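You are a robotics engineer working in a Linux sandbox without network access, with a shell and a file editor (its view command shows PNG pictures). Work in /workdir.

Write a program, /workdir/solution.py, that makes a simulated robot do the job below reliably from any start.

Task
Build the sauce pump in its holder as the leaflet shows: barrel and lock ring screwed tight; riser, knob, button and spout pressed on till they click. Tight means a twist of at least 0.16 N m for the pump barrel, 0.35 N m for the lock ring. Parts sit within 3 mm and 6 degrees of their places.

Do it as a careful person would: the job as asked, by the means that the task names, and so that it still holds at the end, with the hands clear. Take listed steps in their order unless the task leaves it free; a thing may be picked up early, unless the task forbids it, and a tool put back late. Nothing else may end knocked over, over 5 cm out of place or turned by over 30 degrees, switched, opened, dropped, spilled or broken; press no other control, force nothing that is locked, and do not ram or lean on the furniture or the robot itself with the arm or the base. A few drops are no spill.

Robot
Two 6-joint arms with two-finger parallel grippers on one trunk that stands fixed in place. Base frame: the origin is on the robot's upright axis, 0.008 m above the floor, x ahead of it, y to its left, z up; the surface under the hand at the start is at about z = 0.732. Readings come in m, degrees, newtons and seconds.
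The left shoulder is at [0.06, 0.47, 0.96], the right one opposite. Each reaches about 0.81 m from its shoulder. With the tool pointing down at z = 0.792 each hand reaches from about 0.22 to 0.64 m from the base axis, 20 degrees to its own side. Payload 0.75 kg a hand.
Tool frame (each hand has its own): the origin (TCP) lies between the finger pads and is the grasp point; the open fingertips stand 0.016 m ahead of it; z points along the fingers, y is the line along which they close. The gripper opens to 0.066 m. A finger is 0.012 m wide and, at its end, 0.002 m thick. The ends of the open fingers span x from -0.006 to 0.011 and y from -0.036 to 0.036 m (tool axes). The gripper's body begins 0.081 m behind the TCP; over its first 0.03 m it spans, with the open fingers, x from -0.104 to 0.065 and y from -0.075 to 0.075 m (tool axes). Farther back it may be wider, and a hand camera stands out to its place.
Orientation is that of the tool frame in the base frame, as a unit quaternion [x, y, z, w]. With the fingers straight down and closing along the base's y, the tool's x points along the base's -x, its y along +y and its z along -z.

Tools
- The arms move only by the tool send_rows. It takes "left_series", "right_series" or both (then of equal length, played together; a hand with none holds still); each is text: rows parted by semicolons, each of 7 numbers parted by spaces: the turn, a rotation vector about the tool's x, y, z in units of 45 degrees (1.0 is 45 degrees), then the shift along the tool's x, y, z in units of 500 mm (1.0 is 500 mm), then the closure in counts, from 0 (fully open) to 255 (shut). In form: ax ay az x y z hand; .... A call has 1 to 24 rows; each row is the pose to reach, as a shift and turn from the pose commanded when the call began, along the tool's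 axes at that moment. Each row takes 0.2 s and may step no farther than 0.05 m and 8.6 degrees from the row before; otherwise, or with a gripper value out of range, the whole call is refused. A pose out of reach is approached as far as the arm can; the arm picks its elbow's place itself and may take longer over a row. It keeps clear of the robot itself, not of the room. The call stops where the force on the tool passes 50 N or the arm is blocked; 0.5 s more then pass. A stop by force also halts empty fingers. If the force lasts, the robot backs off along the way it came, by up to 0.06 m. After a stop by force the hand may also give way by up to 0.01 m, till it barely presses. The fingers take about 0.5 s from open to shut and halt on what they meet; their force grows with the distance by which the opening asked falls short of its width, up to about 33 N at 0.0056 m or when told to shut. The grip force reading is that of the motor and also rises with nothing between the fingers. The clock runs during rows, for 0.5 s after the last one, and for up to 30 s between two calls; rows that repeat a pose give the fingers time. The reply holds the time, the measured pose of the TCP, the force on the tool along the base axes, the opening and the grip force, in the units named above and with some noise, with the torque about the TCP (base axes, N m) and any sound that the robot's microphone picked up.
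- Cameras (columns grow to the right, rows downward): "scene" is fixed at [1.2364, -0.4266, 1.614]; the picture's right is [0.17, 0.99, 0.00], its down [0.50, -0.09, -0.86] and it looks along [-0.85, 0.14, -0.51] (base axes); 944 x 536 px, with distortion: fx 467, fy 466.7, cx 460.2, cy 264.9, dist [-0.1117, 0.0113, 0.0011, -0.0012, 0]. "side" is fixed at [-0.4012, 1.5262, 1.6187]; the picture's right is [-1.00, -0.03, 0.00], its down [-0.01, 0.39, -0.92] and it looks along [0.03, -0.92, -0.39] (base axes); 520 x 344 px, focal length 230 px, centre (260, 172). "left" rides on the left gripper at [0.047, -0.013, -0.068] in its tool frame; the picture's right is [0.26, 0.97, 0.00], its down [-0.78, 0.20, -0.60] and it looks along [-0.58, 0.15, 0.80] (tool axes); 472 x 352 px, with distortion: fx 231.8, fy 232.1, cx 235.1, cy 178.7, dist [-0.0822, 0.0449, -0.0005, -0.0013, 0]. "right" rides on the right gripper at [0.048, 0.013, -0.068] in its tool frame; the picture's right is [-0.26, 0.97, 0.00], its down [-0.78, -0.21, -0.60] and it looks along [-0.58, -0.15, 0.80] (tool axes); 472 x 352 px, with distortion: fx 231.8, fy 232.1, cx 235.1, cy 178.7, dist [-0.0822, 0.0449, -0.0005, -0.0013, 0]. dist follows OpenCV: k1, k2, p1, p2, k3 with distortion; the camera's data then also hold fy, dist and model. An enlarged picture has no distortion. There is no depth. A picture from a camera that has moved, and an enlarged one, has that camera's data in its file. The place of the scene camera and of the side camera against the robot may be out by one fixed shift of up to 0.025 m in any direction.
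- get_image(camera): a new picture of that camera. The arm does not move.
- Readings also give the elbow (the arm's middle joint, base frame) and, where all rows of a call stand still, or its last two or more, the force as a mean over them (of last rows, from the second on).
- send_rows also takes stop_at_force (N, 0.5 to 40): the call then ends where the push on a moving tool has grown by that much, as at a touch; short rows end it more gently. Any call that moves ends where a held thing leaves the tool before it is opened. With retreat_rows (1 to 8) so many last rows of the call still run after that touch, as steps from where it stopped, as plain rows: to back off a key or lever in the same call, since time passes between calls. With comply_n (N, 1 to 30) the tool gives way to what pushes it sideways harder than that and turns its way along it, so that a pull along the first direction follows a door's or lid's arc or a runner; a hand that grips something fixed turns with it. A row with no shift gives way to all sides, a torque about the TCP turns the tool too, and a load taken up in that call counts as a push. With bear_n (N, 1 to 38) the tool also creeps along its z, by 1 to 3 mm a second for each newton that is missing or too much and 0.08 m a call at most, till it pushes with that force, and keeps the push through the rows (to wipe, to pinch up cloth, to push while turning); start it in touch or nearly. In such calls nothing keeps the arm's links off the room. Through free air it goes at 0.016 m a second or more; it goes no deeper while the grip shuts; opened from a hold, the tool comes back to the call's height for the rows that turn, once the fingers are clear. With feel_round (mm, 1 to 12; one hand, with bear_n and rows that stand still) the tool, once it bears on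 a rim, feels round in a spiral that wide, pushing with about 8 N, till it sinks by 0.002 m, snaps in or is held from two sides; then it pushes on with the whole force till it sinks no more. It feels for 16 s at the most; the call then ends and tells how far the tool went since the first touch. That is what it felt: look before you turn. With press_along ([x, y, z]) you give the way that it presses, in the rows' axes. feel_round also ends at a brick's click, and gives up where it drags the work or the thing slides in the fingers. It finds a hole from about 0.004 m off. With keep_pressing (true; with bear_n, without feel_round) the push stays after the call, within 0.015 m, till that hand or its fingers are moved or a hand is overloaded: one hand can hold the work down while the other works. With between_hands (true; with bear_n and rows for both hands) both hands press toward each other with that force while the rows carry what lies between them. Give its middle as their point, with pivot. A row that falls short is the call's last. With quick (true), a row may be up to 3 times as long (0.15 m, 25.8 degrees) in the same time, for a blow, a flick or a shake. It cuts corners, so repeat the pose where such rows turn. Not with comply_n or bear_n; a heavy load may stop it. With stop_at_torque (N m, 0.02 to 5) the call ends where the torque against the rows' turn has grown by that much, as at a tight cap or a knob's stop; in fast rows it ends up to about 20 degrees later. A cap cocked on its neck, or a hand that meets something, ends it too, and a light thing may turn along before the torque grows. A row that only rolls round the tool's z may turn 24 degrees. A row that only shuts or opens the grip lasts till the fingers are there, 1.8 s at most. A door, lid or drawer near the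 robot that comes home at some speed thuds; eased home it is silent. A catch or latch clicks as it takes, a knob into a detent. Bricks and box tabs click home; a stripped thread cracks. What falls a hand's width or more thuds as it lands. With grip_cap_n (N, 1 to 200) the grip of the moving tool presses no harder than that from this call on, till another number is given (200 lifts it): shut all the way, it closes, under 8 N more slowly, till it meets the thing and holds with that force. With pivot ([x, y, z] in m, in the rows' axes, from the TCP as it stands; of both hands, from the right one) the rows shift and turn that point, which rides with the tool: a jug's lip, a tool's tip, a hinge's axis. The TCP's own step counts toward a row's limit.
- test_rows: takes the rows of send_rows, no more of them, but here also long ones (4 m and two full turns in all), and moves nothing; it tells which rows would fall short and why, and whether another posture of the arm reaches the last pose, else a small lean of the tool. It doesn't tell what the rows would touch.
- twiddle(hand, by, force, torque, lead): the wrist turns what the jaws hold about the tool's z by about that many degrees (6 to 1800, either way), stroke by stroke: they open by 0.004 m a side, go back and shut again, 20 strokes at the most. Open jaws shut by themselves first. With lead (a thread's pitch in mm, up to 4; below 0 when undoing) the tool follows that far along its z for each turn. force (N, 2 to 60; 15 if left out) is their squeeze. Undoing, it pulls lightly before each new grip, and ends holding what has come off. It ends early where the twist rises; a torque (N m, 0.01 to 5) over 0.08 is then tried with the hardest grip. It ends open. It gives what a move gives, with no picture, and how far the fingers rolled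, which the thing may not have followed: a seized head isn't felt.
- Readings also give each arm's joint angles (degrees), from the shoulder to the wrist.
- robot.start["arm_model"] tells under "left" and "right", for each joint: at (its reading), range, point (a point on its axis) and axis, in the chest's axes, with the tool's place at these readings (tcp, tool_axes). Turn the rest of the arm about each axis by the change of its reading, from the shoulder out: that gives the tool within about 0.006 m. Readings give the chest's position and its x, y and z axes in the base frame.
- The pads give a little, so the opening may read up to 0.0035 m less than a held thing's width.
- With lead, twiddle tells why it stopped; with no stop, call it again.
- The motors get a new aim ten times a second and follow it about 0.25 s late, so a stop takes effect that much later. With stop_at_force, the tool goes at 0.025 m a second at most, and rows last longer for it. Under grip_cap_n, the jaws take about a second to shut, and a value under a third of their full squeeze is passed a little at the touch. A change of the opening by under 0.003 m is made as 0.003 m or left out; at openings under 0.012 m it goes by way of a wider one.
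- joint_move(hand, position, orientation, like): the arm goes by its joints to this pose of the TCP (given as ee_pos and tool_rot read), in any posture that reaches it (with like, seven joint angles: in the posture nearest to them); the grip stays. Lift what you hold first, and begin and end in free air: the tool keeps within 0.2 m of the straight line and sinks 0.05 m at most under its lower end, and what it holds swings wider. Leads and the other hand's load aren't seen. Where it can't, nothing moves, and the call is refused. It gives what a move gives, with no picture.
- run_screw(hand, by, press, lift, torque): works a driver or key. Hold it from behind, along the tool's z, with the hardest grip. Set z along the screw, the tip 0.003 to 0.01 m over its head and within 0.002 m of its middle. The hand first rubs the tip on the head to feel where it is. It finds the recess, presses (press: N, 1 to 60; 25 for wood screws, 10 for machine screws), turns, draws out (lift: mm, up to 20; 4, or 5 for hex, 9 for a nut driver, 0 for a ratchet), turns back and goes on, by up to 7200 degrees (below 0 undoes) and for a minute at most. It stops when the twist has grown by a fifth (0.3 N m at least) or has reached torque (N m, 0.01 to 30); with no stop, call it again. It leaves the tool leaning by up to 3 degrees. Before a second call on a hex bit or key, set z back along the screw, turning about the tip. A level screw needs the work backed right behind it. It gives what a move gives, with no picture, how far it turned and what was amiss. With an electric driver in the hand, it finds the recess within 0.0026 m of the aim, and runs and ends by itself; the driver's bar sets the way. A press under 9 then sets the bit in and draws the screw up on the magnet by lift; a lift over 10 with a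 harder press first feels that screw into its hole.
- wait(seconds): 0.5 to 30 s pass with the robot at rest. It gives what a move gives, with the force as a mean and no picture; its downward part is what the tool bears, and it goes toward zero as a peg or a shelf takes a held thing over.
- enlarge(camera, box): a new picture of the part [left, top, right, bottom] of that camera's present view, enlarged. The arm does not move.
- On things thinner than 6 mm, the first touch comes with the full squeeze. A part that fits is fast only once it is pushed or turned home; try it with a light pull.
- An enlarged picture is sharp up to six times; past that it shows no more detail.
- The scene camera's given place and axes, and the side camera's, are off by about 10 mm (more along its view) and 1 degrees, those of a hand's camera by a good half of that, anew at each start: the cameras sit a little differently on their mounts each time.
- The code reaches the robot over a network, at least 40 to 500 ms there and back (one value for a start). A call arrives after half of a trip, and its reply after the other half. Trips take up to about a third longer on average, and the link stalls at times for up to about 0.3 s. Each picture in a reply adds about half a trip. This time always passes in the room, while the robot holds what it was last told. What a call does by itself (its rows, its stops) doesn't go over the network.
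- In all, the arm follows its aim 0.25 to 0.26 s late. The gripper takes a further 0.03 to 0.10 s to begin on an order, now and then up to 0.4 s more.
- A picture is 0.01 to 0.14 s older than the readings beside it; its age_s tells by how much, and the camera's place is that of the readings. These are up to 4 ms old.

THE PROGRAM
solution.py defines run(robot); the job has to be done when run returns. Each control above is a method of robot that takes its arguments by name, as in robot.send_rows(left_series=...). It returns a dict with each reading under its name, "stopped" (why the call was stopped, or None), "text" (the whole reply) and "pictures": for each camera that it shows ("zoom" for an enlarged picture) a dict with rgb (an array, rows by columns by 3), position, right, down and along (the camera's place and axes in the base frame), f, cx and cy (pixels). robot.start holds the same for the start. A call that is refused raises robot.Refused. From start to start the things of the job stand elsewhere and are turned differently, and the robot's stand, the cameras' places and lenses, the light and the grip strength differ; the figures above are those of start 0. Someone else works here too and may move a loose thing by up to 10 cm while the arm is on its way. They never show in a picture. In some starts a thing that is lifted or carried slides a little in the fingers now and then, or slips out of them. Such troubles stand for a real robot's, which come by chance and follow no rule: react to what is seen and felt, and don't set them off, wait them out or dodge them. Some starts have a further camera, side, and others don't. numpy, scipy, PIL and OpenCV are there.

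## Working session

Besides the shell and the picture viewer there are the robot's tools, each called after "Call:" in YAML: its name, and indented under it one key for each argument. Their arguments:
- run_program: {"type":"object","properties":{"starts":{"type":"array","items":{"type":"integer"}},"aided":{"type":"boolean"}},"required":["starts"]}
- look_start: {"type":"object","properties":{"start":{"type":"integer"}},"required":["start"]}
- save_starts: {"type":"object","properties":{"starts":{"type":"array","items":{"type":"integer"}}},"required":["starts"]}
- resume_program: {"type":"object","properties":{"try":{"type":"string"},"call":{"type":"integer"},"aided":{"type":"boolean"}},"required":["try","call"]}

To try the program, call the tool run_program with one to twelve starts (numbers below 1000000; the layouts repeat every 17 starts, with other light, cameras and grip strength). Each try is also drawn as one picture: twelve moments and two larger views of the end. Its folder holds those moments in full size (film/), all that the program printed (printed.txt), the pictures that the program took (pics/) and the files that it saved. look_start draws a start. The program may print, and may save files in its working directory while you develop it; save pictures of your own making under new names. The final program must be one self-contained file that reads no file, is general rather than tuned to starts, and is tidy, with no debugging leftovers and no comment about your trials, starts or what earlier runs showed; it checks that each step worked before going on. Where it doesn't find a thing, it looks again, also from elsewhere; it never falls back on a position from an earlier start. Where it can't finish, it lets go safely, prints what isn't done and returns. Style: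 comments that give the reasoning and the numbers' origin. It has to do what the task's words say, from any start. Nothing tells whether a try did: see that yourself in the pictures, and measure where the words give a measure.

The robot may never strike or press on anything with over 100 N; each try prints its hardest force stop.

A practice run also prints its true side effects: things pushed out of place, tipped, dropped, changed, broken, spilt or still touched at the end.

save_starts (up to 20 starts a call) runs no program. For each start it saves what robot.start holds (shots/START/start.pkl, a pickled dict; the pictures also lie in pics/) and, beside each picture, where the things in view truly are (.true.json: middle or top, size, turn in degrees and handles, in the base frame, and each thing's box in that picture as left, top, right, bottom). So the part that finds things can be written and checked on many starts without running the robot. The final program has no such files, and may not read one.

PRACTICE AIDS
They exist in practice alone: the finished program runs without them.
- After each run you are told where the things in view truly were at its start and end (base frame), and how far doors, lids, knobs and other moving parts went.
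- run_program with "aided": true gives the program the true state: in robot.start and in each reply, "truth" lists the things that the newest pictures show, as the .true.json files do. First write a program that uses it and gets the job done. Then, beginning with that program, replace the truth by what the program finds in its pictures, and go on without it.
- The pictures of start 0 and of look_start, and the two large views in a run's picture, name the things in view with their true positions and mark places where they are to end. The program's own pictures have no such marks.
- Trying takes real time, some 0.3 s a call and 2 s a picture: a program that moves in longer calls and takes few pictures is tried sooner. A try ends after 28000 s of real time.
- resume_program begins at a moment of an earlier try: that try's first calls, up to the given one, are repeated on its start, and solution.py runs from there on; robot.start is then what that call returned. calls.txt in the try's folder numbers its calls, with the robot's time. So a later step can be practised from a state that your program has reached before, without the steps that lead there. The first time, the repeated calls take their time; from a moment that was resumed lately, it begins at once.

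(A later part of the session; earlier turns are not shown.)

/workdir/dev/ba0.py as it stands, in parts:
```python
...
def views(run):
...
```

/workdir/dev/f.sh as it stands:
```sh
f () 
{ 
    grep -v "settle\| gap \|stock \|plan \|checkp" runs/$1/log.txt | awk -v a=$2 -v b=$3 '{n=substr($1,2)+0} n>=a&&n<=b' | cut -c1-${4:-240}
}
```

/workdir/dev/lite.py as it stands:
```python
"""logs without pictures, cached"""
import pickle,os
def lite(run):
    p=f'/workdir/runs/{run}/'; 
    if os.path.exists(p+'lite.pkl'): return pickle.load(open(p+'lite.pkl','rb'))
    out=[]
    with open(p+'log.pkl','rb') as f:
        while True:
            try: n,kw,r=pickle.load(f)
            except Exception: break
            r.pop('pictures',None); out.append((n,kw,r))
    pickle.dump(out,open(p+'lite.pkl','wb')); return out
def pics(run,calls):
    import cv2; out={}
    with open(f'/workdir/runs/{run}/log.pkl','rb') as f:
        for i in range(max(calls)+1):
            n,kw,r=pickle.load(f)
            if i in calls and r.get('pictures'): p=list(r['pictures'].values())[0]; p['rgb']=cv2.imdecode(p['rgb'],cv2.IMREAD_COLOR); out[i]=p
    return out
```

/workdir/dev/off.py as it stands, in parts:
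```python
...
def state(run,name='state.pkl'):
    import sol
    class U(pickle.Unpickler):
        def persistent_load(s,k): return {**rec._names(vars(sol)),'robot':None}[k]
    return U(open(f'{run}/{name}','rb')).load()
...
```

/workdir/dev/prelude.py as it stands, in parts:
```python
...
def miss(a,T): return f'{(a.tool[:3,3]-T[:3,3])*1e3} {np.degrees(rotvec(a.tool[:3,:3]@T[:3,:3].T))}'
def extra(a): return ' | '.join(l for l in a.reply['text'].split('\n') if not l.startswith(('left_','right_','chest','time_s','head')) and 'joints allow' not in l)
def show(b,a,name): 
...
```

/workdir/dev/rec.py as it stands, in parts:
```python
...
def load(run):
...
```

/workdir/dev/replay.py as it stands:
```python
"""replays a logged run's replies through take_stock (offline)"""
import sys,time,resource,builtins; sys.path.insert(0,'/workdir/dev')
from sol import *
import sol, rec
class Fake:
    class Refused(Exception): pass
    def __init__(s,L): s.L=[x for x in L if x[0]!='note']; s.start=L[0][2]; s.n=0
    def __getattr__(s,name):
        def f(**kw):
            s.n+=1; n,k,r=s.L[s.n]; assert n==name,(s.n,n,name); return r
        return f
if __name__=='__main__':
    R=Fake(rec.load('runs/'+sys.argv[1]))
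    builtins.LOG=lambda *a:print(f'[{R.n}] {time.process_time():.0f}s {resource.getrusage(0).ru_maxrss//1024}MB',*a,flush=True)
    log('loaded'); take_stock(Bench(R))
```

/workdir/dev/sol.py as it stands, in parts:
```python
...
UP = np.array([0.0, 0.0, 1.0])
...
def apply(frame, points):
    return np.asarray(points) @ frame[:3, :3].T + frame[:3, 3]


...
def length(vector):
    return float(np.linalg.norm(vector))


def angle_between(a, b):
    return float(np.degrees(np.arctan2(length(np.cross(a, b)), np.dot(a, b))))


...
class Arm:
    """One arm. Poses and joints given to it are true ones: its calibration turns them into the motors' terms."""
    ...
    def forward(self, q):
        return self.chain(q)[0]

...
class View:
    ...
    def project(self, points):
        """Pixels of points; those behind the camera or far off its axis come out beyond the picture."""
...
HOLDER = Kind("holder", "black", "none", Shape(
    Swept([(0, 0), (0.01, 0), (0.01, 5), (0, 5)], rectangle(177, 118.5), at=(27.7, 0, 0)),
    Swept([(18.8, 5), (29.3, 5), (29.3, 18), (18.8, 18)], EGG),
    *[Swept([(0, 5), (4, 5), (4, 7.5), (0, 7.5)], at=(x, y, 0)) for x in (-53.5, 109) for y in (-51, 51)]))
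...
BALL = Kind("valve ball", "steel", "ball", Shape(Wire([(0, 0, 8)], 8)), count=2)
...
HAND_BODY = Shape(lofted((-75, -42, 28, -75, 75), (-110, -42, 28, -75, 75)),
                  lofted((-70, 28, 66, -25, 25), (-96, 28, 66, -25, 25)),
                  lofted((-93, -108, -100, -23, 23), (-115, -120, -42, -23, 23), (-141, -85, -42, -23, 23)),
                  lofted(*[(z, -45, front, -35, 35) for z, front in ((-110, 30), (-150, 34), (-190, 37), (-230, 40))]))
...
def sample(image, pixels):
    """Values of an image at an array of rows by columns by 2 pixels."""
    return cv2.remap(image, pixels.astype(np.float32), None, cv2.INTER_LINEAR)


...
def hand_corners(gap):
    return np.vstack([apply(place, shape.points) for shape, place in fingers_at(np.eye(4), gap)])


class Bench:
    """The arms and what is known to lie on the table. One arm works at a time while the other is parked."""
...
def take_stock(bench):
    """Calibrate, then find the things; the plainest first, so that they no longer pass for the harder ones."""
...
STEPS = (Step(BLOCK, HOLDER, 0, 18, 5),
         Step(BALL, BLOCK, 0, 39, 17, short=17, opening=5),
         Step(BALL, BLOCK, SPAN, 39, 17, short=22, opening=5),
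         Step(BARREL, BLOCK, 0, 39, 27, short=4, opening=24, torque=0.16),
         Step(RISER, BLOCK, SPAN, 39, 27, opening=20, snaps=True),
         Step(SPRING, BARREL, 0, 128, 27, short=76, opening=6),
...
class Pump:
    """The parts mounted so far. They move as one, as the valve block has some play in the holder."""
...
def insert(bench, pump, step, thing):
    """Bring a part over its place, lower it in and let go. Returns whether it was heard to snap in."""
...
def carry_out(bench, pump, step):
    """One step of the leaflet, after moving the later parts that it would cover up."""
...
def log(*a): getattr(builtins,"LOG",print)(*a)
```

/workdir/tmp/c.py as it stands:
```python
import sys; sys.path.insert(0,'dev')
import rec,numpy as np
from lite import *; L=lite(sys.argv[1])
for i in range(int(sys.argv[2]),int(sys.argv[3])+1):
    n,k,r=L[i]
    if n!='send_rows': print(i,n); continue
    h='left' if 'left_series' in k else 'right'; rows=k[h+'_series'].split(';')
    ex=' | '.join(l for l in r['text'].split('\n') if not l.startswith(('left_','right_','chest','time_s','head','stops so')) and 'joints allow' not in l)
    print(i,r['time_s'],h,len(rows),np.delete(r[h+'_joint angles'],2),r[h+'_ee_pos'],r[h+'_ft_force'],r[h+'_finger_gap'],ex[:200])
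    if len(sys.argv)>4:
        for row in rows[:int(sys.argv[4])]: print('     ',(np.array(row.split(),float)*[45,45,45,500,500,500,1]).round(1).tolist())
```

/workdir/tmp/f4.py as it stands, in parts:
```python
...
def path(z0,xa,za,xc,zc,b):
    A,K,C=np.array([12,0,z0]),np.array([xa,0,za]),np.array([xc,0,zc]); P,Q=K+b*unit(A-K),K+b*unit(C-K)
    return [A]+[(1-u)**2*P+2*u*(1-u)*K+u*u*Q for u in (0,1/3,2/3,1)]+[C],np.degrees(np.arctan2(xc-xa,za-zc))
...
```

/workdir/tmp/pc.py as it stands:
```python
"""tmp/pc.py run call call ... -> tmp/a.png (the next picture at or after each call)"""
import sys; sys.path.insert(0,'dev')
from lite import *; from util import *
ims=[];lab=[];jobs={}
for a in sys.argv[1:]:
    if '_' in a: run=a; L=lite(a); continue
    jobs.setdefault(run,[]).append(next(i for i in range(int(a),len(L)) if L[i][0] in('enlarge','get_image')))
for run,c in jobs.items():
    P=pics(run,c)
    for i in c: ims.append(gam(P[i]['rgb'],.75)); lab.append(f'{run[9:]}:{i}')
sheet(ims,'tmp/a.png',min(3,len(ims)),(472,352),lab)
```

```bash
cd /workdir && cat > tmp/o.py <<'EOF'
import sys; sys.path.insert(0,'dev')
from lite import *; import glob,numpy as np,re,collections
C=collections.Counter()
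for p in sorted(glob.glob(f'runs/{sys.argv[1]}*')):
    L=lite(p[5:]); last=-9
    for i,(n,k,r) in enumerate(L):
        if n!='send_rows': continue
        h='left' if 'left_series' in k else 'right'
        for l in r['text'].split('\n'):
            if l.startswith(('left_','right_','chest','time_s','head','stops so')) or 'joints allow' in l: continue
            C[re.sub(r'[-\d.]+|left|right','#',l)[:110]]+=1
            if 'out of reach' in l or 'stopped' in l:
                if i>last+12: print(p[-2:],i,len(k[h+'_series'].split(';')),np.delete(r[h+'_joint angles'],2).round().astype(int).tolist(),np.round(r[h+'_ee_pos'],3).tolist(),l.replace(' hand out of reach, approached as far as the arm can','')[:110])
                last=i
for l,c in C.most_common(): print(c,l)
EOF
python3 tmp/o.py 044; python3 -c "
import sys; sys.path.insert(0,'dev')
from lite import *
r=lite('044_start41')[110][2]; print({k:v for k,v in r.items() if k not in('text','truth') and not k.startswith(('left_','right_','chest'))})"
```

```text
40 388 1 [35, 40, 82, -1, 55, -10] [0.471, -0.18, 0.797] stopped in row 1 (right hand): the force on the tool passed its limit at 74 N (the readings are from after the
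40 564 10 [71, 6, 136, -26, 54, 53] [0.201, -0.27, 0.836] right: row 6 (row 6: the arm would meet the robot's body; short by 0.011 m and 8.0 degrees)
41 99 21 [70, 4, 141, -46, 43, 65] [0.24, -0.266, 0.835] right: row 20 (row 20: the arm would meet the robot's body; short by 0.003 m and 0.0 degrees)
41 344 24 [-43, -1, 144, 6, 55, 45] [0.196, -0.572, 0.83] right: row 5 (row 5: the arm would meet the robot's body; short by 0.003 m and 4.0 degrees)
41 594 16 [55, 50, 75, -57, 53, -79] [0.488, 0.085, 0.792] stopped in row 16 (left hand): the arm was blocked; the commanded pose is now the measured one
41 620 24 [40, 31, 76, -15, 67, -44] [0.488, 0.174, 0.906] stopped in row 23 (left hand): the held thing left the tool; the commanded pose is now the measured one
43 108 18 [-30, -3, 150, 33, 42, 127] [0.263, -0.504, 0.825] right: row 14 (row 14: the arm would meet the robot's body; short by 0.003 m and 8.0 degrees)
43 143 13 [56, 40, 84, 1, 53, 51] [0.338, -0.056, 0.782] stopped in row 7 (right hand): the force on the tool passed its limit at 53 N (the readings are from after the
46 204 13 [83, 7, 138, -45, 47, -52] [0.194, -0.221, 0.835] right: row 11 (row 11: the arm would meet the robot's body; short by 0.003 m and 1.0 degrees)
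46 267 8 [70, 19, 95, 1, 33, -175] [0.239, 0.035, 0.935] right: row 5 (row 5: joint 6 at its end (1 is at the shoulder); short by 0.011 m and 8.0 degrees)
53 108 21 [78, 8, 131, -42, 50, 56] [0.222, -0.198, 0.852] right: row 19 (row 19: the arm would meet the robot's body; short by 0.022 m and 4.0 degrees)
41 # hand out of reach, approached as far as the arm can: row # (row #: the arm would meet the robot's body; shor
28 heard: snap
11 # hand out of reach, approached as far as the arm can: row # (row #: joint # at its end (# is at the shoulder)
2 stopped in row # (# hand): the force on the tool passed its limit at # N (the readings are from after the stop
2 stopped in row # (# hand): the arm was blocked; the commanded pose is now the measured one
1 heard: thud
1 stopped in row # (# hand): the held thing # the tool; the commanded pose is now the measured one
{'stopped': None, 'time_s': 235.8, 'right hand out of reach, approached as far as the arm can': "row 8 (row 8: the arm would meet the robot's body; short by 0.014 m and 8.0 degrees)", "right joints allow a turn about the tool's z of": [40.0, 0.0]}
```

```bash
cd /workdir; cat > tmp/o2.py <<'EOF'
import sys; sys.path.insert(0,'dev')
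from lite import *; import glob,numpy as np,re
from sol import *
np.set_printoptions(precision=3,suppress=True,linewidth=200)
A={}
for h in('left','right'): a=Arm.__new__(Arm); a.side=1 if h=='left' else -1; a.shoulder=np.array([.06,.47*a.side,.96]); A[h]=a
ok=[]
for p in sorted(glob.glob('runs/04[124]*')):
    L=lite(p[5:]); last=None
    for i,(n,k,r) in enumerate(L):
        if n!='send_rows': continue
        h='left' if 'left_series' in k else 'right'; q=np.radians(np.delete(r[h+'_joint angles'],2)); T=A[h].forward(q)
        B=apply(T,HAND_BODY.points); F=apply(T,hand_corners(r[h+'_finger_gap']))
        if "robot's body" in r['text']:
            if last is not None and np.abs(last-q).max()<.02: continue
            last=q; print(p[-2:],i,'tcp',T[:3,3],'body minx',B[B[:,0].argmin()],'axis d',np.hypot(*(B-A[h].shoulder)[:,:2].T).min().round(3),'finger',F[np.maximum(F[:,0]-.21,F[:,2]-.845).argmin()],re.search(r'short by.*m ',r['text'])[0])
        else: ok.append((np.maximum(F[:,0]-.21,F[:,2]-.845).min(),*F[np.maximum(F[:,0]-.21,F[:,2]-.845).argmin()],*B[B[:,0].argmin()]))
ok=np.array(ok); print(np.unique(ok[ok[:,0]<-.015].round(2),axis=0)[:8]); o=ok[ok[:,6]<.97]; print(np.unique(o[:,4:].round(2),axis=0)[:10].tolist())
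EOF
python3 tmp/o2.py | cut -c1-190; python3 tmp/c.py 044_start46 262 272 | cut -c1-120
```

```text
36 322 tcp [ 0.219 -0.214  0.846] body minx [ 0.078 -0.182  1.033] axis d 0.225 finger [ 0.199 -0.198  0.817] short by 0.012 m 
36 376 tcp [ 0.219 -0.221  0.842] body minx [ 0.088 -0.179  1.034] axis d 0.223 finger [ 0.2   -0.203  0.814] short by 0.006 m 
37 368 tcp [ 0.165 -0.154  0.855] body minx [ 0.096 -0.119  0.917] axis d 0.505 finger [ 0.16  -0.14   0.831] short by 0.005 m 
37 386 tcp [-0.11  -0.019  0.927] body minx [-0.186 -0.027  1.006] axis d 0.427 finger [-0.095 -0.032  0.906] short by 0.009 m 
38 124 tcp [ 0.255 -0.002  0.882] body minx [ 0.027 -0.01   0.946] axis d 0.424 finger [0.208 0.019 0.875] short by 0.012 m 
38 375 tcp [ 0.175 -0.223  0.857] body minx [ 0.133 -0.278  0.928] axis d 0.185 finger [ 0.173 -0.233  0.835] short by 0.009 m 
40 564 tcp [ 0.201 -0.27   0.836] body minx [ 0.089 -0.197  1.03 ] axis d 0.183 finger [ 0.19  -0.268  0.814] short by 0.011 m 
41 99 tcp [ 0.24  -0.265  0.835] body minx [ 0.086 -0.232  1.011] axis d 0.188 finger [ 0.179 -0.234  0.837] short by 0.003 m 
41 106 tcp [ 0.217 -0.458  0.844] body minx [ 0.111 -0.536  0.948] axis d 0.081 finger [ 0.194 -0.432  0.832] short by 0.005 m 
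41 108 tcp [ 0.22  -0.441  0.838] body minx [ 0.108 -0.512  0.941] axis d 0.064 finger [ 0.2   -0.408  0.832] short by 0.003 m 
41 110 tcp [ 0.21  -0.383  0.837] body minx [ 0.13  -0.406  0.916] axis d 0.095 finger [ 0.178 -0.375  0.824] short by 0.014 m 
41 117 tcp [ 0.224 -0.383  0.827] body minx [ 0.14  -0.42   0.932] axis d 0.094 finger [ 0.19  -0.376  0.811] short by 0.028 m 
41 125 tcp [ 0.227 -0.398  0.83 ] body minx [ 0.137 -0.501  0.927] axis d 0.083 finger [ 0.198 -0.374  0.822] short by 0.013 m 
41 127 tcp [ 0.215 -0.301  0.834] body minx [ 0.142 -0.349  0.906] axis d 0.14 finger [ 0.182 -0.301  0.819] short by 0.01 m 
41 128 tcp [ 0.235 -0.238  0.804] body minx [ 0.152 -0.231  0.912] axis d 0.172 finger [ 0.178 -0.268  0.83 ] short by 0.011 m 
41 133 tcp [ 0.236 -0.3    0.818] body minx [ 0.143 -0.359  0.904] axis d 0.131 finger [ 0.176 -0.328  0.838] short by 0.026 m 
41 135 tcp [ 0.25  -0.311  0.818] body minx [ 0.134 -0.406  0.894] axis d 0.098 finger [ 0.203 -0.311  0.848] short by 0.017 m 
41 137 tcp [ 0.235 -0.241  0.82 ] body minx [ 0.127 -0.276  0.902] axis d 0.135 finger [ 0.169 -0.25   0.839] short by 0.021 m 
41 344 tcp [ 0.196 -0.573  0.83 ] body minx [ 0.134 -0.634  0.904] axis d 0.124 finger [ 0.181 -0.571  0.817] short by 0.003 m 
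41 347 tcp [ 0.192 -0.462  0.838] body minx [ 0.132 -0.479  0.915] axis d 0.073 finger [ 0.182 -0.451  0.821] short by 0.006 m 
41 350 tcp [ 0.223 -0.558  0.873] body minx [ 0.094 -0.485  1.057] axis d 0.038 finger [ 0.217 -0.556  0.852] short by 0.009 m 
41 356 tcp [ 0.201 -0.449  0.786] body minx [ 0.159 -0.402  0.863] axis d 0.114 finger [ 0.183 -0.461  0.78 ] short by 0.02 m 
41 363 tcp [ 0.195 -0.449  0.784] body minx [ 0.143 -0.425  0.866] axis d 0.095 finger [ 0.177 -0.389  0.811] short by 0.001 m 
41 372 tcp [ 0.201 -0.403  0.83 ] body minx [ 0.139 -0.363  0.896] axis d 0.118 finger [ 0.187 -0.403  0.813] short by 0.018 m 
43 108 tcp [ 0.263 -0.504  0.825] body minx [ 0.129 -0.555  0.912] axis d 0.083 finger [ 0.224 -0.573  0.847] short by 0.003 m 
46 204 tcp [ 0.194 -0.22   0.835] body minx [ 0.03  -0.213  0.871] axis d 0.195 finger [ 0.197 -0.24   0.82 ] short by 0.003 m 
46 210 tcp [ 0.189 -0.237  0.844] body minx [ 0.063 -0.211  0.953] axis d 0.192 finger [ 0.193 -0.221  0.827] short by 0.004 m 
46 219 tcp [ 0.197 -0.164  0.841] body minx [ 0.115 -0.158  0.92 ] axis d 0.213 finger [ 0.186 -0.147  0.826] short by 0.029 m 
53 108 tcp [ 0.222 -0.198  0.852] body minx [ 0.061 -0.187  1.024] axis d 0.234 finger [ 0.202 -0.186  0.82 ] short by 0.022 m 
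[[-0.03  0.18 -0.62  0.81  0.15 -0.61  0.91]
 [-0.03  0.18 -0.57  0.82  0.13 -0.63  0.9 ]
 [-0.03  0.18 -0.05  0.81  0.15 -0.    0.89]
 [-0.02  0.19 -0.47  0.78  0.16 -0.41  0.86]
 [-0.02  0.19 -0.22  0.82  0.03 -0.2   0.87]
 [-0.02  0.19 -0.16  0.83  0.12 -0.26  0.96]
 [-0.02  0.19 -0.15  0.83  0.12 -0.16  0.92]]
[[-0.01, 0.08, 0.92], [-0.0, 0.08, 0.91], [0.03, -0.2, 0.87], [0.03, -0.12, 0.87], [0.03, -0.01, 0.95], [0.04, -0.13, 0.88], [0.04, -0.13, 0.96], [0.04, -0.12, 0.87], [0.04, -0.11, 0.87], [0
262 get_image
263 607.0 left 9 [ 59.5  -3.9 112.2 -10.6  33.5 162.2] [0.305, 0.0946, 1.0134] [3.5, -6.0, 0.6] 0.066 
264 get_image
265 612.7 left 22 [ -9.9 -35.2 120.2   0.   89.7  -1.4] [0.2505, 0.5033, 1.0668] [4.8, -0.3, 2.7] 0.066 
266 618.3 right 24 [  64.7   20.5   92.8    1.4   40.  -151.5] [0.2821, 0.007, 0.9227] [3.4, 6.6, -2.1] 0.0347 
267 620.2 right 8 [  70.2   18.8   95.3    1.3   33.  -174.9] [0.2393, 0.0348, 0.9354] [3.3, 8.7, -2.1] 0.0347 right han
268 get_image
269 621.9 right 22 [  74.8   18.7   96.3    2.7   32.5 -174.9] [0.1944, 0.0449, 0.93] [1.5, 4.0, 1.0] 0.0347 right hand 
270 get_image
271 623.3 right 24 [  75.2   18.7   96.5    2.9   32.2 -174.9] [0.191, 0.045, 0.9291] [1.7, 4.0, 0.8] 0.0347 right hand 
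272 624.5 right 2 [  73.3   20.5   92.9    0.    33.8 -170.6] [0.2163, 0.0515, 0.9335] [-2.6, -5.7, 0.7] 0.0347 
```

```bash
cd /workdir && mkdir -p tmp/v044 && cp dev/sol.py tmp/v044/sol.py && cat > tmp/balls.py <<'EOF'
import sys; sys.path.insert(0,'/workdir/dev'); sys.path.insert(0,'/workdir/tmp/v044')
import sol
from replay import *
import pickle
for run in sys.argv[1:]:
    R=Fake(rec.load('runs/044_start'+run)); builtins.LOG=lambda *a:None; out=[]; old=sol.Bench.measure
    def measure(self,thing,spread,count=2):
        share=old(self,thing,spread,count)
        if thing.kind is BALL:
            tr=[x['centre'] for n in (0,1,2,3,4) for x in R.L[R.n-n][2].get('truth') or [] if 'ball' in x['name']]
            true=any(length(np.array(c)-thing.middle)<.008 for c in tr); crops=[]
            for v in thing.views[-count:]:
                c=v.project(thing.middle); r=.008*v.focal[0]/((thing.middle-v.eye)@v.place[:3,2])
                g=np.stack(np.meshgrid(*[np.linspace(-1.5,1.5,96)]*2),-1)*r+c; crops.append(sample(v.rgb,g))
            out.append((run,R.n,true,share,crops))
        return share
    sol.Bench.measure=measure
    try:
        b=Bench(R); take_stock(b); p=Pump(b)
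        for s in STEPS[:3]: carry_out(b,p,s)
    except Exception as e: print(run,R.n,repr(e))
    sol.Bench.measure=old
    pickle.dump(out,open(f'tmp/balls_{run}.pkl','wb')); del R,b
EOF
export OMP_NUM_THREADS=1; (python3 tmp/balls.py 40 46 42 44 47 & python3 tmp/balls.py 41 48 43 45 53 55; wait) 2>&1 | cut -c1-200
```

```text
40 120 NameError("name 'fmt' is not defined")
46 123 NameError("name 'fmt' is not defined")
valve block: the hands find no way to bring the valve block there
42 116 NameError("name 'true' is not defined")
44 112 NameError("name 'fmt' is not defined")
47 127 NameError("name 'fmt' is not defined")
41 157 NameError("name 'fmt' is not defined")
48 149 NameError("name 'fmt' is not defined")
43 117 NameError("name 'fmt' is not defined")
45 123 NameError("name 'fmt' is not defined")
53 124 NameError("name 'fmt' is not defined")
55 131 NameError("name 'fmt' is not defined")
```

```bash
cd /workdir && . dev/f.sh; f 044_start41 155 215 230 | grep -v "examined\|peek" | head -24;  f 044_start41 500 620 250 | grep -v "examined\|peek" | head -34
```

```text
[157]  hover 0.63 [ 0.36  0.82 -0.52] [-0.19 -0.46 -0.04]
[161]  in hand 0.58 [0.19 0.83 0.24] [ 0.24 -0.1   0.67] 0.0548
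[161] hold left lean 10 [0.49 0.07 0.77] goal [ 40.  58.  52.   9.  65. -58.]
[163]  in hand 0.58 [ 0.07 -0.05 -0.16] [0.03 0.07 0.01] 0.0548
[165]  mouth 0.41 [2.13 0.62 1.7 ]
[176]  path (0.3 -0.6 15.5 F3) (-0.9 -1.1 13.7 F6) (-0.9 -1.0 11.9 F3) (-0.9 -0.1 7.8 F2) (-1.1 -0.4 6.2 F5) (-1.1 -0.0 6.1 F7) (-1.1 0.1 6.0 F5)
[181]  path (-0.9 -0.6 6.0 F13) (-0.7 -0.4 5.8 F8) (-1.2 0.5 5.7 F13) (-2.0 -0.9 4.5 F6) (-1.0 -1.0 3.8 F6)
[183]  path (-1.0 -1.0 3.6 F6) (-1.1 -1.3 3.2 F9)
[183]  release [([0.491, 0.039, 0.756], -96.0, 0, [0.739, 0.773])]
[187]  after 0.58 [ 0.65 -1.09  3.81] [-0.54 -0.64 -0.72] [([0.491, 0.039, 0.756], -96.0, 0, [0.739, 0.773])]
[189]  after 0.63 [ 2.09 -1.79  4.01] [-0.26 -0.77 -0.66] [([0.491, 0.039, 0.756], -96.0, 0, [0.739, 0.773])]
[191]  after 0.63 [ 0.89 -1.35  3.79] [-0.22 -0.55 -0.47] [([0.491, 0.039, 0.756], -96.0, 0, [0.739, 0.773])]
[191] TROUBLE it does not show at its place [([0.491, 0.039, 0.756], -96.0, 0, [0.739, 0.773])] 
[197] found [0.49 0.04 0.76] [([0.491, 0.039, 0.756], -96.0, 0, [0.739, 0.773])]
[197] STEP 1 valve ball
[197] hold right lean 0 [ 0.44 -0.27  0.75] pick [ 28.  36. 101.   0.  43. -17.]
[201]  hover 0.63 [-0.28  0.24  0.13] [0. 0. 0.]
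[207] TROUBLE the fingers missed it [([0.369, -0.04, 0.742], -123.0, 0, [0.734, 0.75]), ([0.423, -0.254, 0.742], 179.0, 90, [0.731, 0.753])] 
[524] found [ 0.37 -0.04  0.74] [([0.369, -0.04, 0.742], -123.0, 0, [0.734, 0.75]), ([0.493, 0.066, 0.759], -69.0, 63, [0.746, 0.772])]
[524] hold right lean 0 [ 0.37 -0.04  0.75] pick [55. 51. 69.  0. 60. -5.]
[527]  hover 0.69 [-0.88  1.39 -0.44] [0. 0. 0.]
[531]  in hand 0.73 [ 0.17  1.37 -0.15] [0. 0. 0.] 0.0143
[531] hold right lean 20 [0.48 0.   0.79] goal [ 46.  57.  51.   9.  53. -87.]
[533]  in hand 0.81 [-0.07  0.02  0.02] [ 0. -0.  0.] 0.0143
[535]  mouth 0.51 [-2.05 -0.45 -0.58]
[540]  path (0.4 -0.7 -1.9 F1)
[540]  release [([0.487, -0.001, 0.78], -51.0, 21, [0.768, 0.791]), ([0.493, 0.066, 0.759], -69.0, 63, [0.746, 0.772])]
[544]  after 0.76 [0.31 1.48 0.99] [0. 0. 0.] [([0.487, 0.002, 0.759], -63.0, 14, [0.749, 0.769]), ([0.493, 0.067, 0.759], -90.0, 69, [0.746, 0.772])]
[544] STEP 3 pump barrel
[544] hold left lean 35 [0.45 0.35 0.76] pick [ 33.  39. 101. -39.  60. 136.]
[548]  hover 0.4 [-1.9  -1.29  0.75] [-0.14 -0.12 -0.  ]
[552]  in hand 0.35 [ 0.82  0.32 -0.29] [0.17 0.44 0.21] 0.0424
[552] hold left lean 50 [0.48 0.07 0.81] goal [ 58.  49.  77. -63.  52. -71.]
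[555]  in hand 0.35 [-0.2   0.08 -0.18] [-0.03 -0.5  -0.04] 0.0424
[557]  mouth 0.35 [1.47 1.   0.47]
[562]  path (0.6 -0.7 13.1 F2) (0.7 -0.7 13.0 F2)
[563]  path (-1.2 1.5 7.8 F-2)
[566]  path (1.1 0.2 5.9 F-1) (1.9 0.1 5.5 F2) (1.5 0.4 5.5 F2)
[584]  path (0.5 0.3 5.4 F2) (0.8 0.3 5.4 F3) (1.4 1.1 5.4 F2) (1.3 -0.0 5.3 F3) (2.0 0.8 5.5 F2) (2.2 1.3 5.4 F3) (0.8 -0.0 5.7 F2) (2.2 1.8 5.9 F2) (2.3 0.5 5.5 F0) (1.2 0.4 6.3 F3) (2.6 2.2 5.8 F2) (1.0 -0.4 6.2 F1) (3.0 1.3 6.3 F2) (2.3 1.3 5.6 F
[584]  path 
[585] TROUBLE it does not go in [([0.491, 0.067, 0.83], -170.0, 2, [0.778, 0.881])] 
[585] hold left lean 50 [0.48 0.07 0.81] goal [ 58.  49.  77. -64.  52. -71.]
[587]  in hand 0.36 [-0.57 -0.1  -0.01] [0.06 0.45 0.08] 0.0424
[589]  mouth 0.14 [ 1.07  0.8  -0.05]
[591]  mouth 0.15 [ 1.82  2.07 -0.34]
[593]  mouth 0.17 [ 3.01  1.21 -0.25]
[593] TROUBLE the valve block does not show where it should [([0.566, 0.079, 0.829], -169.0, 1, [0.778, 0.88])] 
[593] hold left lean 50 [0.48 0.07 0.81] goal [ 57.  49.  77. -63.  52. -72.]
[594] TROUBLE the arm met something [([0.509, 0.079, 0.811], -177.0, 46, [0.754, 0.869])] stops so far: 1 | stopped in row 16 (left hand): the arm was blocked; the commanded pose is now the measured one
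[594] hold left lean 50 [0.48 0.07 0.81] goal [ 57.  49.  77. -63.  52. -72.]
[596]  in hand 0.21 [ 0.  0. -0.] [0. 0. 0.] 0.0407
[598]  mouth 0.15 [2.57 1.57 0.05]
```

```bash
cd /workdir && . dev/f.sh; f 044_start43 135 310 200 | grep -v "examined\|peek\|hover\|in hand" | head -44; python3 tmp/c.py 044_start41 200 205; cat > tmp/z.py <<'EOF'
import sys; sys.path.insert(0,'dev')
from off import *; from lite import lite
for p in sorted(glob.glob('runs/04[24]*')):
    if not os.path.exists(p+'/stock.pkl'): continue
    S=state(p,'stock.pkl'); b=S['b']; t=[x for x in S['truth'] if x['name']=='piston'][0]['foot_top_z'][0]
    H=[x for x in b.things if x.kind is HOLDER][0]; o=[]
    for k in (0,1,2,3,4,6,8,10):
        if os.path.exists(f'{p}/s{k}.pkl'): o.append(round((state(p,f's{k}.pkl')['b'].pump.place[2,3]-t)*1e3,1).item())
    print(p[-2:],t,'table',round((b.table-t)*1e3,1),'holder',round((H.place[2,3]-t)*1e3,1),'tilt',round(angle_between(H.place[:3,2],UP),1),o)
EOF
python3 tmp/z.py
```

```text
[135] hold right lean 0 [ 0.36 -0.08  0.77] pick [53. 43. 83.  0. 54. 45.]
[143] TROUBLE the arm met something [([0.344, -0.075, 0.748], -174.0, 0, [0.731, 0.765])] stops so far: 1, the hardest at 53 N | stopped in row 7 (right hand): the force on the tool passed its limit a
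[155] found [ 0.34 -0.08  0.75] [([0.344, -0.075, 0.748], -174.0, 0, [0.731, 0.765])]
[155] hold right lean 1 [ 0.37 -0.07  0.76] pick [  52.   45.   79.   -1.   56. -133.]
[162] hold right lean 0 [ 0.46 -0.06  0.77] goal [ 46.  59.  49.   0.  72. 136.]
[167]  mouth 0.54 [ 0.78  0.26 -0.84]
[178]  path (0.2 0.2 8.1 F0)stops so far: 1, the hardest at 53 N (0.0 0.0 3.7 F0)stops so far: 1, the hardest at 53 N (0.3 0.1 0.5 F0)stops so far: 1, the hardest at 53 N (0.7 0.5 -0.0 F12)stops so fa
[178]  release [([0.46, -0.079, 0.753], -90.0, 0, [0.736, 0.77])]
[182]  after 0.63 [0.09 0.48 0.44] [ 0.26  0.07 -0.13] [([0.46, -0.079, 0.753], -90.0, 0, [0.736, 0.77])]
[182] STEP 1 valve ball
[182] hold right lean 0 [ 0.58 -0.37  0.76] pick [11. 50. 70.  0. 60. 41.]
[189] hold right lean 0 [ 0.46 -0.05  0.78] goal [ 46.  59.  47.   0.  74. 121.]
[193]  mouth 0.56 [ 0.68 -0.12  0.54]
[199]  path (2.0 0.4 7.0 F2)stops so far: 1, the hardest at 53 N (-0.2 -0.3 0.7 F0)stops so far: 1, the hardest at 53 N
[199]  release [([0.46, -0.051, 0.775], 109.0, 3, [0.767, 0.783])]
[203]  after 0.84 [-0.33 -0.84 -0.36] [0. 0. 0.] [([0.46, -0.051, 0.756], 109.0, 2, [0.748, 0.764])]
[203] STEP 2 valve ball
[203] hold right lean 10 [ 0.57 -0.16  0.75] pick [  34.   60.   52.   -6.   60. -144.]
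[210] hold right lean 10 [ 0.46 -0.12  0.79] goal [ 44.  54.  57.  -7.  76. -43.]
[214]  mouth 0.57 [-1.41  0.48 -0.47]
[220]  path (-1.4 -0.7 -2.6 F2)stops so far: 1, the hardest at 53 N
[220]  release [([0.46, -0.051, 0.756], 109.0, 2, [0.748, 0.764]), ([0.459, -0.118, 0.777], -78.0, 2, [0.768, 0.785])]
[224]  after 0.86 [-1.71  1.18  0.67] [0. 0. 0.] [([0.459, -0.051, 0.756], 108.0, 4, [0.747, 0.765]), ([0.459, -0.116, 0.756], -118.0, 12, [0.746, 0.766])]
[224] STEP 3 pump barrel
[224] hold left lean 39 [0.48 0.32 0.76] pick [   4.   41.   99.   50.   55. -128.]
[232] hold left lean 40 [ 0.46 -0.05  0.84] goal [ 48.  47.  68.  31.  32. 130.]
[237]  mouth 0.57 [-1.25 -0.12  0.02]
[244]  path (1.3 -1.5 9.5 F1)stops so far: 1, the hardest at 53 N (0.6 -0.8 7.5 F1)stops so far: 1, the hardest at 53 N (0.9 -1.6 7.6 F2)stops so far: 1, the hardest at 53 N (1.3 -1.2 7.5 F2)stops so 
[262]  path (1.3 -0.8 7.5 F3)stops so far: 1, the hardest at 53 N (1.7 -1.2 7.8 F1)stops so far: 1, the hardest at 53 N (1.3 -1.2 7.7 F1)stops so far: 1, the hardest at 53 N (0.4 -2.4 7.7 F3)stops so 
[262]  path 
[263] TROUBLE it does not go in [([0.46, -0.047, 0.838], 105.0, 5, [0.784, 0.891])] stops so far: 1, the hardest at 53 N
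[263] hold left lean 41 [ 0.46 -0.05  0.84] goal [ 48.  47.  68.  32.  31. 129.]
[267]  mouth 0.52 [-0.66  0.23  0.2 ]
[274]  path (-1.4 -0.2 8.0 F3)stops so far: 1, the hardest at 53 N (-0.7 -1.7 7.4 F1)stops so far: 1, the hardest at 53 N (0.4 -1.6 7.3 F4)stops so far: 1, the hardest at 53 N
[292]  path (-0.1 -1.0 7.6 F2)stops so far: 1, the hardest at 53 N (0.2 -1.6 7.7 F2)stops so far: 1, the hardest at 53 N (0.4 -1.5 7.5 F2)stops so far: 1, the hardest at 53 N (0.3 0.8 7.8 F4)stops so 
[292]  path 
[293] TROUBLE it does not go in [([0.459, -0.045, 0.836], 105.0, 8, [0.782, 0.891])] stops so far: 1, the hardest at 53 N
[293] hold left lean 40 [ 0.46 -0.05  0.84] goal [ 48.  47.  68.  31.  31. 130.]
[295] hold left lean 43 [ 0.45 -0.05  0.84] goal [  59.   47.   69.  -40.   32. -123.]
[299] hold left lean 41 [ 0.46 -0.05  0.84] goal [ 48.  46.  69.  32.  30. 129.]
[305]  mouth 0.53 [ 0.06 -0.07  0.06]
200 394.4 right 20 [ 24.   30.3 100.6   2.   46.5 -18.4] [0.4587, -0.2871, 0.7934] [-4.8, -1.3, 1.9] 0.0279 
201 enlarge
202 398.7 right 18 [ 26.   35.8 100.6   0.4  41.8 -18.3] [0.4525, -0.277, 0.7519] [-3.8, -2.3, 2.5] 0.0279 
203 401.9 right 13 [ 26.8  35.7 100.6   0.3  41.8 -18.6] [0.4503, -0.2723, 0.7525] [-2.1, -0.5, 2.3] 0.0279 
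204 405.1 right 13 [ 27.3  35.8 100.6  -0.3  41.9 -18.8] [0.4487, -0.27, 0.7519] [-2.0, -1.7, 1.4] 0.0279 
205 408.3 right 13 [ 27.7  35.8 100.6  -0.5  42.  -18.5] [0.4466, -0.2683, 0.7517] [-1.9, -2.5, 3.1] 0.0279 
35 0.746 table 0.0 holder -0.3 tilt 0.7 [-0.8, -1.2, -1.6, -0.1, -0.2, -1.5, 1.1, 1.3]
36 0.742 table 1.2 holder 0.5 tilt 0.8 [-0.8, -0.9, -0.4]
37 0.74 table -1.4 holder -1.7 tilt 0.5 [-2.1, -1.5, -1.5, -0.9, -1.4, -1.9, -2.5, -1.1]
38 0.733 table -0.9 holder -0.9 tilt 0.6 [-1.9, -2.0, -1.8]
40 0.739 table 0.5 holder 0.1 tilt 0.6 [-1.0, 0.8]
41 0.734 table 0.2 holder -2.1 tilt 0.4 [-0.4, -2.6, -3.2]
42 0.733 table 0.1 holder 0.6 tilt 1.0 []
43 0.731 table 1.0 holder 1.1 tilt 0.5 [0.2, 0.8, 0.3]
44 0.735 table -1.8 holder -1.1 tilt 0.9 [-1.6, -2.1, -2.5, -2.3, -2.8, -2.4, -2.0, -1.6]
45 0.732 table -0.9 holder -0.5 tilt 0.8 [-1.6, -1.6, -1.8, -1.4, -1.3, -1.7, -1.5, -1.0]
46 0.741 table 0.8 holder -0.1 tilt 0.6 [-1.5, -0.9, -1.2, -1.3, -1.3, -1.6, -1.0, -0.6]
47 0.734 table -0.0 holder 0.1 tilt 0.3 [-0.7, 0.1, -0.1, -1.0, -0.1, -0.4, -0.8, 0.4]
48 0.742 table -2.1 holder -1.3 tilt 0.5 [-1.7, -1.4, -1.1, -1.1, -1.5, -1.8, -2.0, -0.4]
53 0.742 table 1.2 holder 0.4 tilt 0.6 [-0.9, -1.0, -0.3, -0.9, -0.4, -1.3, -1.1, -0.7]
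55 0.733 table -1.2 holder -1.6 tilt 0.6 [-2.5, -2.3, -2.7, -2.0, -2.3, -2.0, -2.3, -1.9]
```

```bash
cd /workdir && sed -i "s/('left_','right_','chest','time_s','head'))/('left_','right_','chest','time_s','head','stops so'))/" dev/prelude.py; sed -i 's/stops so far: [0-9]*\(, the hardest at [0-9]* N\)\?//g' runs/044*/log.txt; . dev/f.sh; f 044_start43 224 500 150 | grep "in hand\|TROUB\|hold" | head -30; cat > dev/hts.py <<'EOF'
import re,glob,sys
for p in sorted(glob.glob(f'/workdir/runs/{sys.argv[1]}*')):
    o=[]; h=None; n=0; arm=''
    for l in open(p+'/log.txt'):
        m=re.findall(r'\((\S+) (\S+) (\S+) F',l)
        if ' STEP ' in l: k=l.split()[2]; n=int(l.split()[0][1:-1]); first=None
        if ' hold ' in l: arm=l.split()[2][0]
        if m and 'snap' not in l: h=m[-1][2]
        if ' release ' in l: o.append(f'{k}{arm}:{h}')
    print(p[-2:],' '.join(o))
EOF
python3 dev/hts.py 044; python3 tmp/pc.py 044_start43 232 235 237 265 267 295
```

```text
[224] hold left lean 39 [0.48 0.32 0.76] pick [   4.   41.   99.   50.   55. -128.]
[232]  in hand 0.43 [0.5  0.64 0.79] [-1.41  4.39 -1.4 ] 0.0533
[232] hold left lean 40 [ 0.46 -0.05  0.84] goal [ 48.  47.  68.  31.  32. 130.]
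[235]  in hand 0.46 [-0.09  0.09 -0.02] [-0.43 -0.22 -0.35] 0.0533
[263] TROUBLE it does not go in [([0.46, -0.047, 0.838], 105.0, 5, [0.784, 0.891])] 
[263] hold left lean 41 [ 0.46 -0.05  0.84] goal [ 48.  47.  68.  32.  31. 129.]
[265]  in hand 0.43 [-0.08 -0.03 -0.2 ] [0.11 0.22 0.08] 0.0533
[293] TROUBLE it does not go in [([0.459, -0.045, 0.836], 105.0, 8, [0.782, 0.891])] 
[293] hold left lean 40 [ 0.46 -0.05  0.84] goal [ 48.  47.  68.  31.  31. 130.]
[295]  in hand 0.4 [ 0.29 -0.19  0.07] [ 0.63 -2.43  0.67] 0.0533
[295] hold left lean 43 [ 0.45 -0.05  0.84] goal [  59.   47.   69.  -40.   32. -123.]
[299]  in hand 0.41 [0.   0.22 0.39] [-1.11  1.92 -1.1 ] 0.0533
[299] hold left lean 41 [ 0.46 -0.05  0.84] goal [ 48.  46.  69.  32.  30. 129.]
[303]  in hand 0.45 [-1.04  0.17  1.18] [-0.46 -0.18 -0.39] 0.0532
[333] TROUBLE it does not go in [([0.46, -0.044, 0.838], 102.0, 9, [0.782, 0.893])] 
[333] hold left lean 41 [ 0.46 -0.05  0.85] goal [ 48.  46.  69.  31.  29. 129.]
[335]  in hand 0.38 [ 0.34 -0.26  0.06] [ 1.13 -2.44  1.19] 0.0532
[335] hold left lean 44 [ 0.45 -0.05  0.85] goal [  59.   47.   69.  -42.   32. -122.]
[339]  in hand 0.39 [ 0.02  0.12 -0.05] [-1.55  1.97 -1.57] 0.0532
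[339] hold left lean 42 [ 0.46 -0.05  0.85] goal [ 48.  46.  70.  32.  28. 128.]
[343]  in hand 0.36 [-0.01  0.11 -0.63] [ 0.1  -4.12  0.5 ] 0.0532
[343] hold left lean 46 [ 0.45 -0.05  0.85] goal [  60.   47.   70.  -49.   32. -116.]
[347]  in hand 0.4 [ 0.02 -0.14  0.62] [ 0.33  3.61 -0.01] 0.0532
[347] hold left lean 42 [ 0.45 -0.05  0.85] goal [  59.   47.   67.  -40.   35. -125.]
[349]  in hand 0.36 [-0.04 -0.   -0.  ] [-0.16  0.11 -0.15] 0.0532
[376] TROUBLE it does not go in [([0.457, -0.045, 0.839], 146.0, 9, [0.783, 0.894])] 
[376] hold left lean 42 [ 0.45 -0.05  0.85] goal [  59.   47.   67.  -39.   35. -126.]
[378]  in hand 0.38 [0.16 0.   0.48] [-0.01  1.29 -0.12] 0.0531
[411] TROUBLE it does not go in [([0.455, -0.044, 0.84], 142.0, 10, [0.784, 0.895])] 
[411] hold left lean 41 [ 0.46 -0.05  0.85] goal [ 48.  46.  69.  31.  30. 129.]
39 
40 0l:0.6 1r:0.7 2r:-5.8
41 0l:3.2 1r:-3.2 2r:-1.9
42 
43 0r:-0.0 1r:0.7 2r:-2.6
44 0r:-0.2 1r:-0.4 2r:-1.4 3r:-1.0 4r:2.1 5r:0.1 6r:-0.6 7r:0.5 8r:-0.7 9l:0.0 10r:-0.6 11r:-0.5 12r:1.0 13r:1.0 14r:1.5
45 0r:0.2 1r:-1.8 2r:-2.8 3r:-0.4 4r:0.9 5r:-1.3 6r:-1.0 7r:1.0 8r:-0.7 9r:1.0 10r:-0.2 11r:-0.8 12r:1.0 13r:0.7 14r:1.2
46 0l:0.4 1r:0.8 2r:-4.8 3l:-0.2 4l:1.8 5l:-0.9 6l:0.5 7l:0.7 8r:-0.9 9l:0.6 10r:0.1 11r:0.1 12r:1.4 13r:1.1 14r:1.6
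47 0l:0.6 1r:-2.8 2r:-1.5 3l:0.0 4r:2.5 5l:-2.3 6l:0.5 7l:0.6 8r:-1.0 9r:0.2 10r:0.0 11r:-0.4 12r:1.0 13r:1.0 14r:0.9
48 0l:0.7 1l:-0.7 2r:-3.3 3l:-1.0 4r:2.0 5l:-1.7 6l:-0.5 7l:0.4 8l:1.7 9l:0.3 10l:-1.2 11l:-1.1 12l:0.8 13l:0.9 14r:1.6
53 0l:-0.2 1l:-0.7 2r:-1.1 3l:-1.1 4r:1.8 5l:-3.6 6l:-0.6 7l:0.9 8l:-1.3 9l:0.5 10l:-0.1 11l:-0.4 12r:1.4 13l:-0.4 14r:2.1
55 0l:0.5 1r:0.3 2r:-0.6 3r:1.0 4l:1.7 5l:0.1 6l:0.0 7l:0.6 8r:-0.6 9l:0.5 10r:-0.5 11r:-0.2 12r:1.2 13r:1.2 14r:0.1
```

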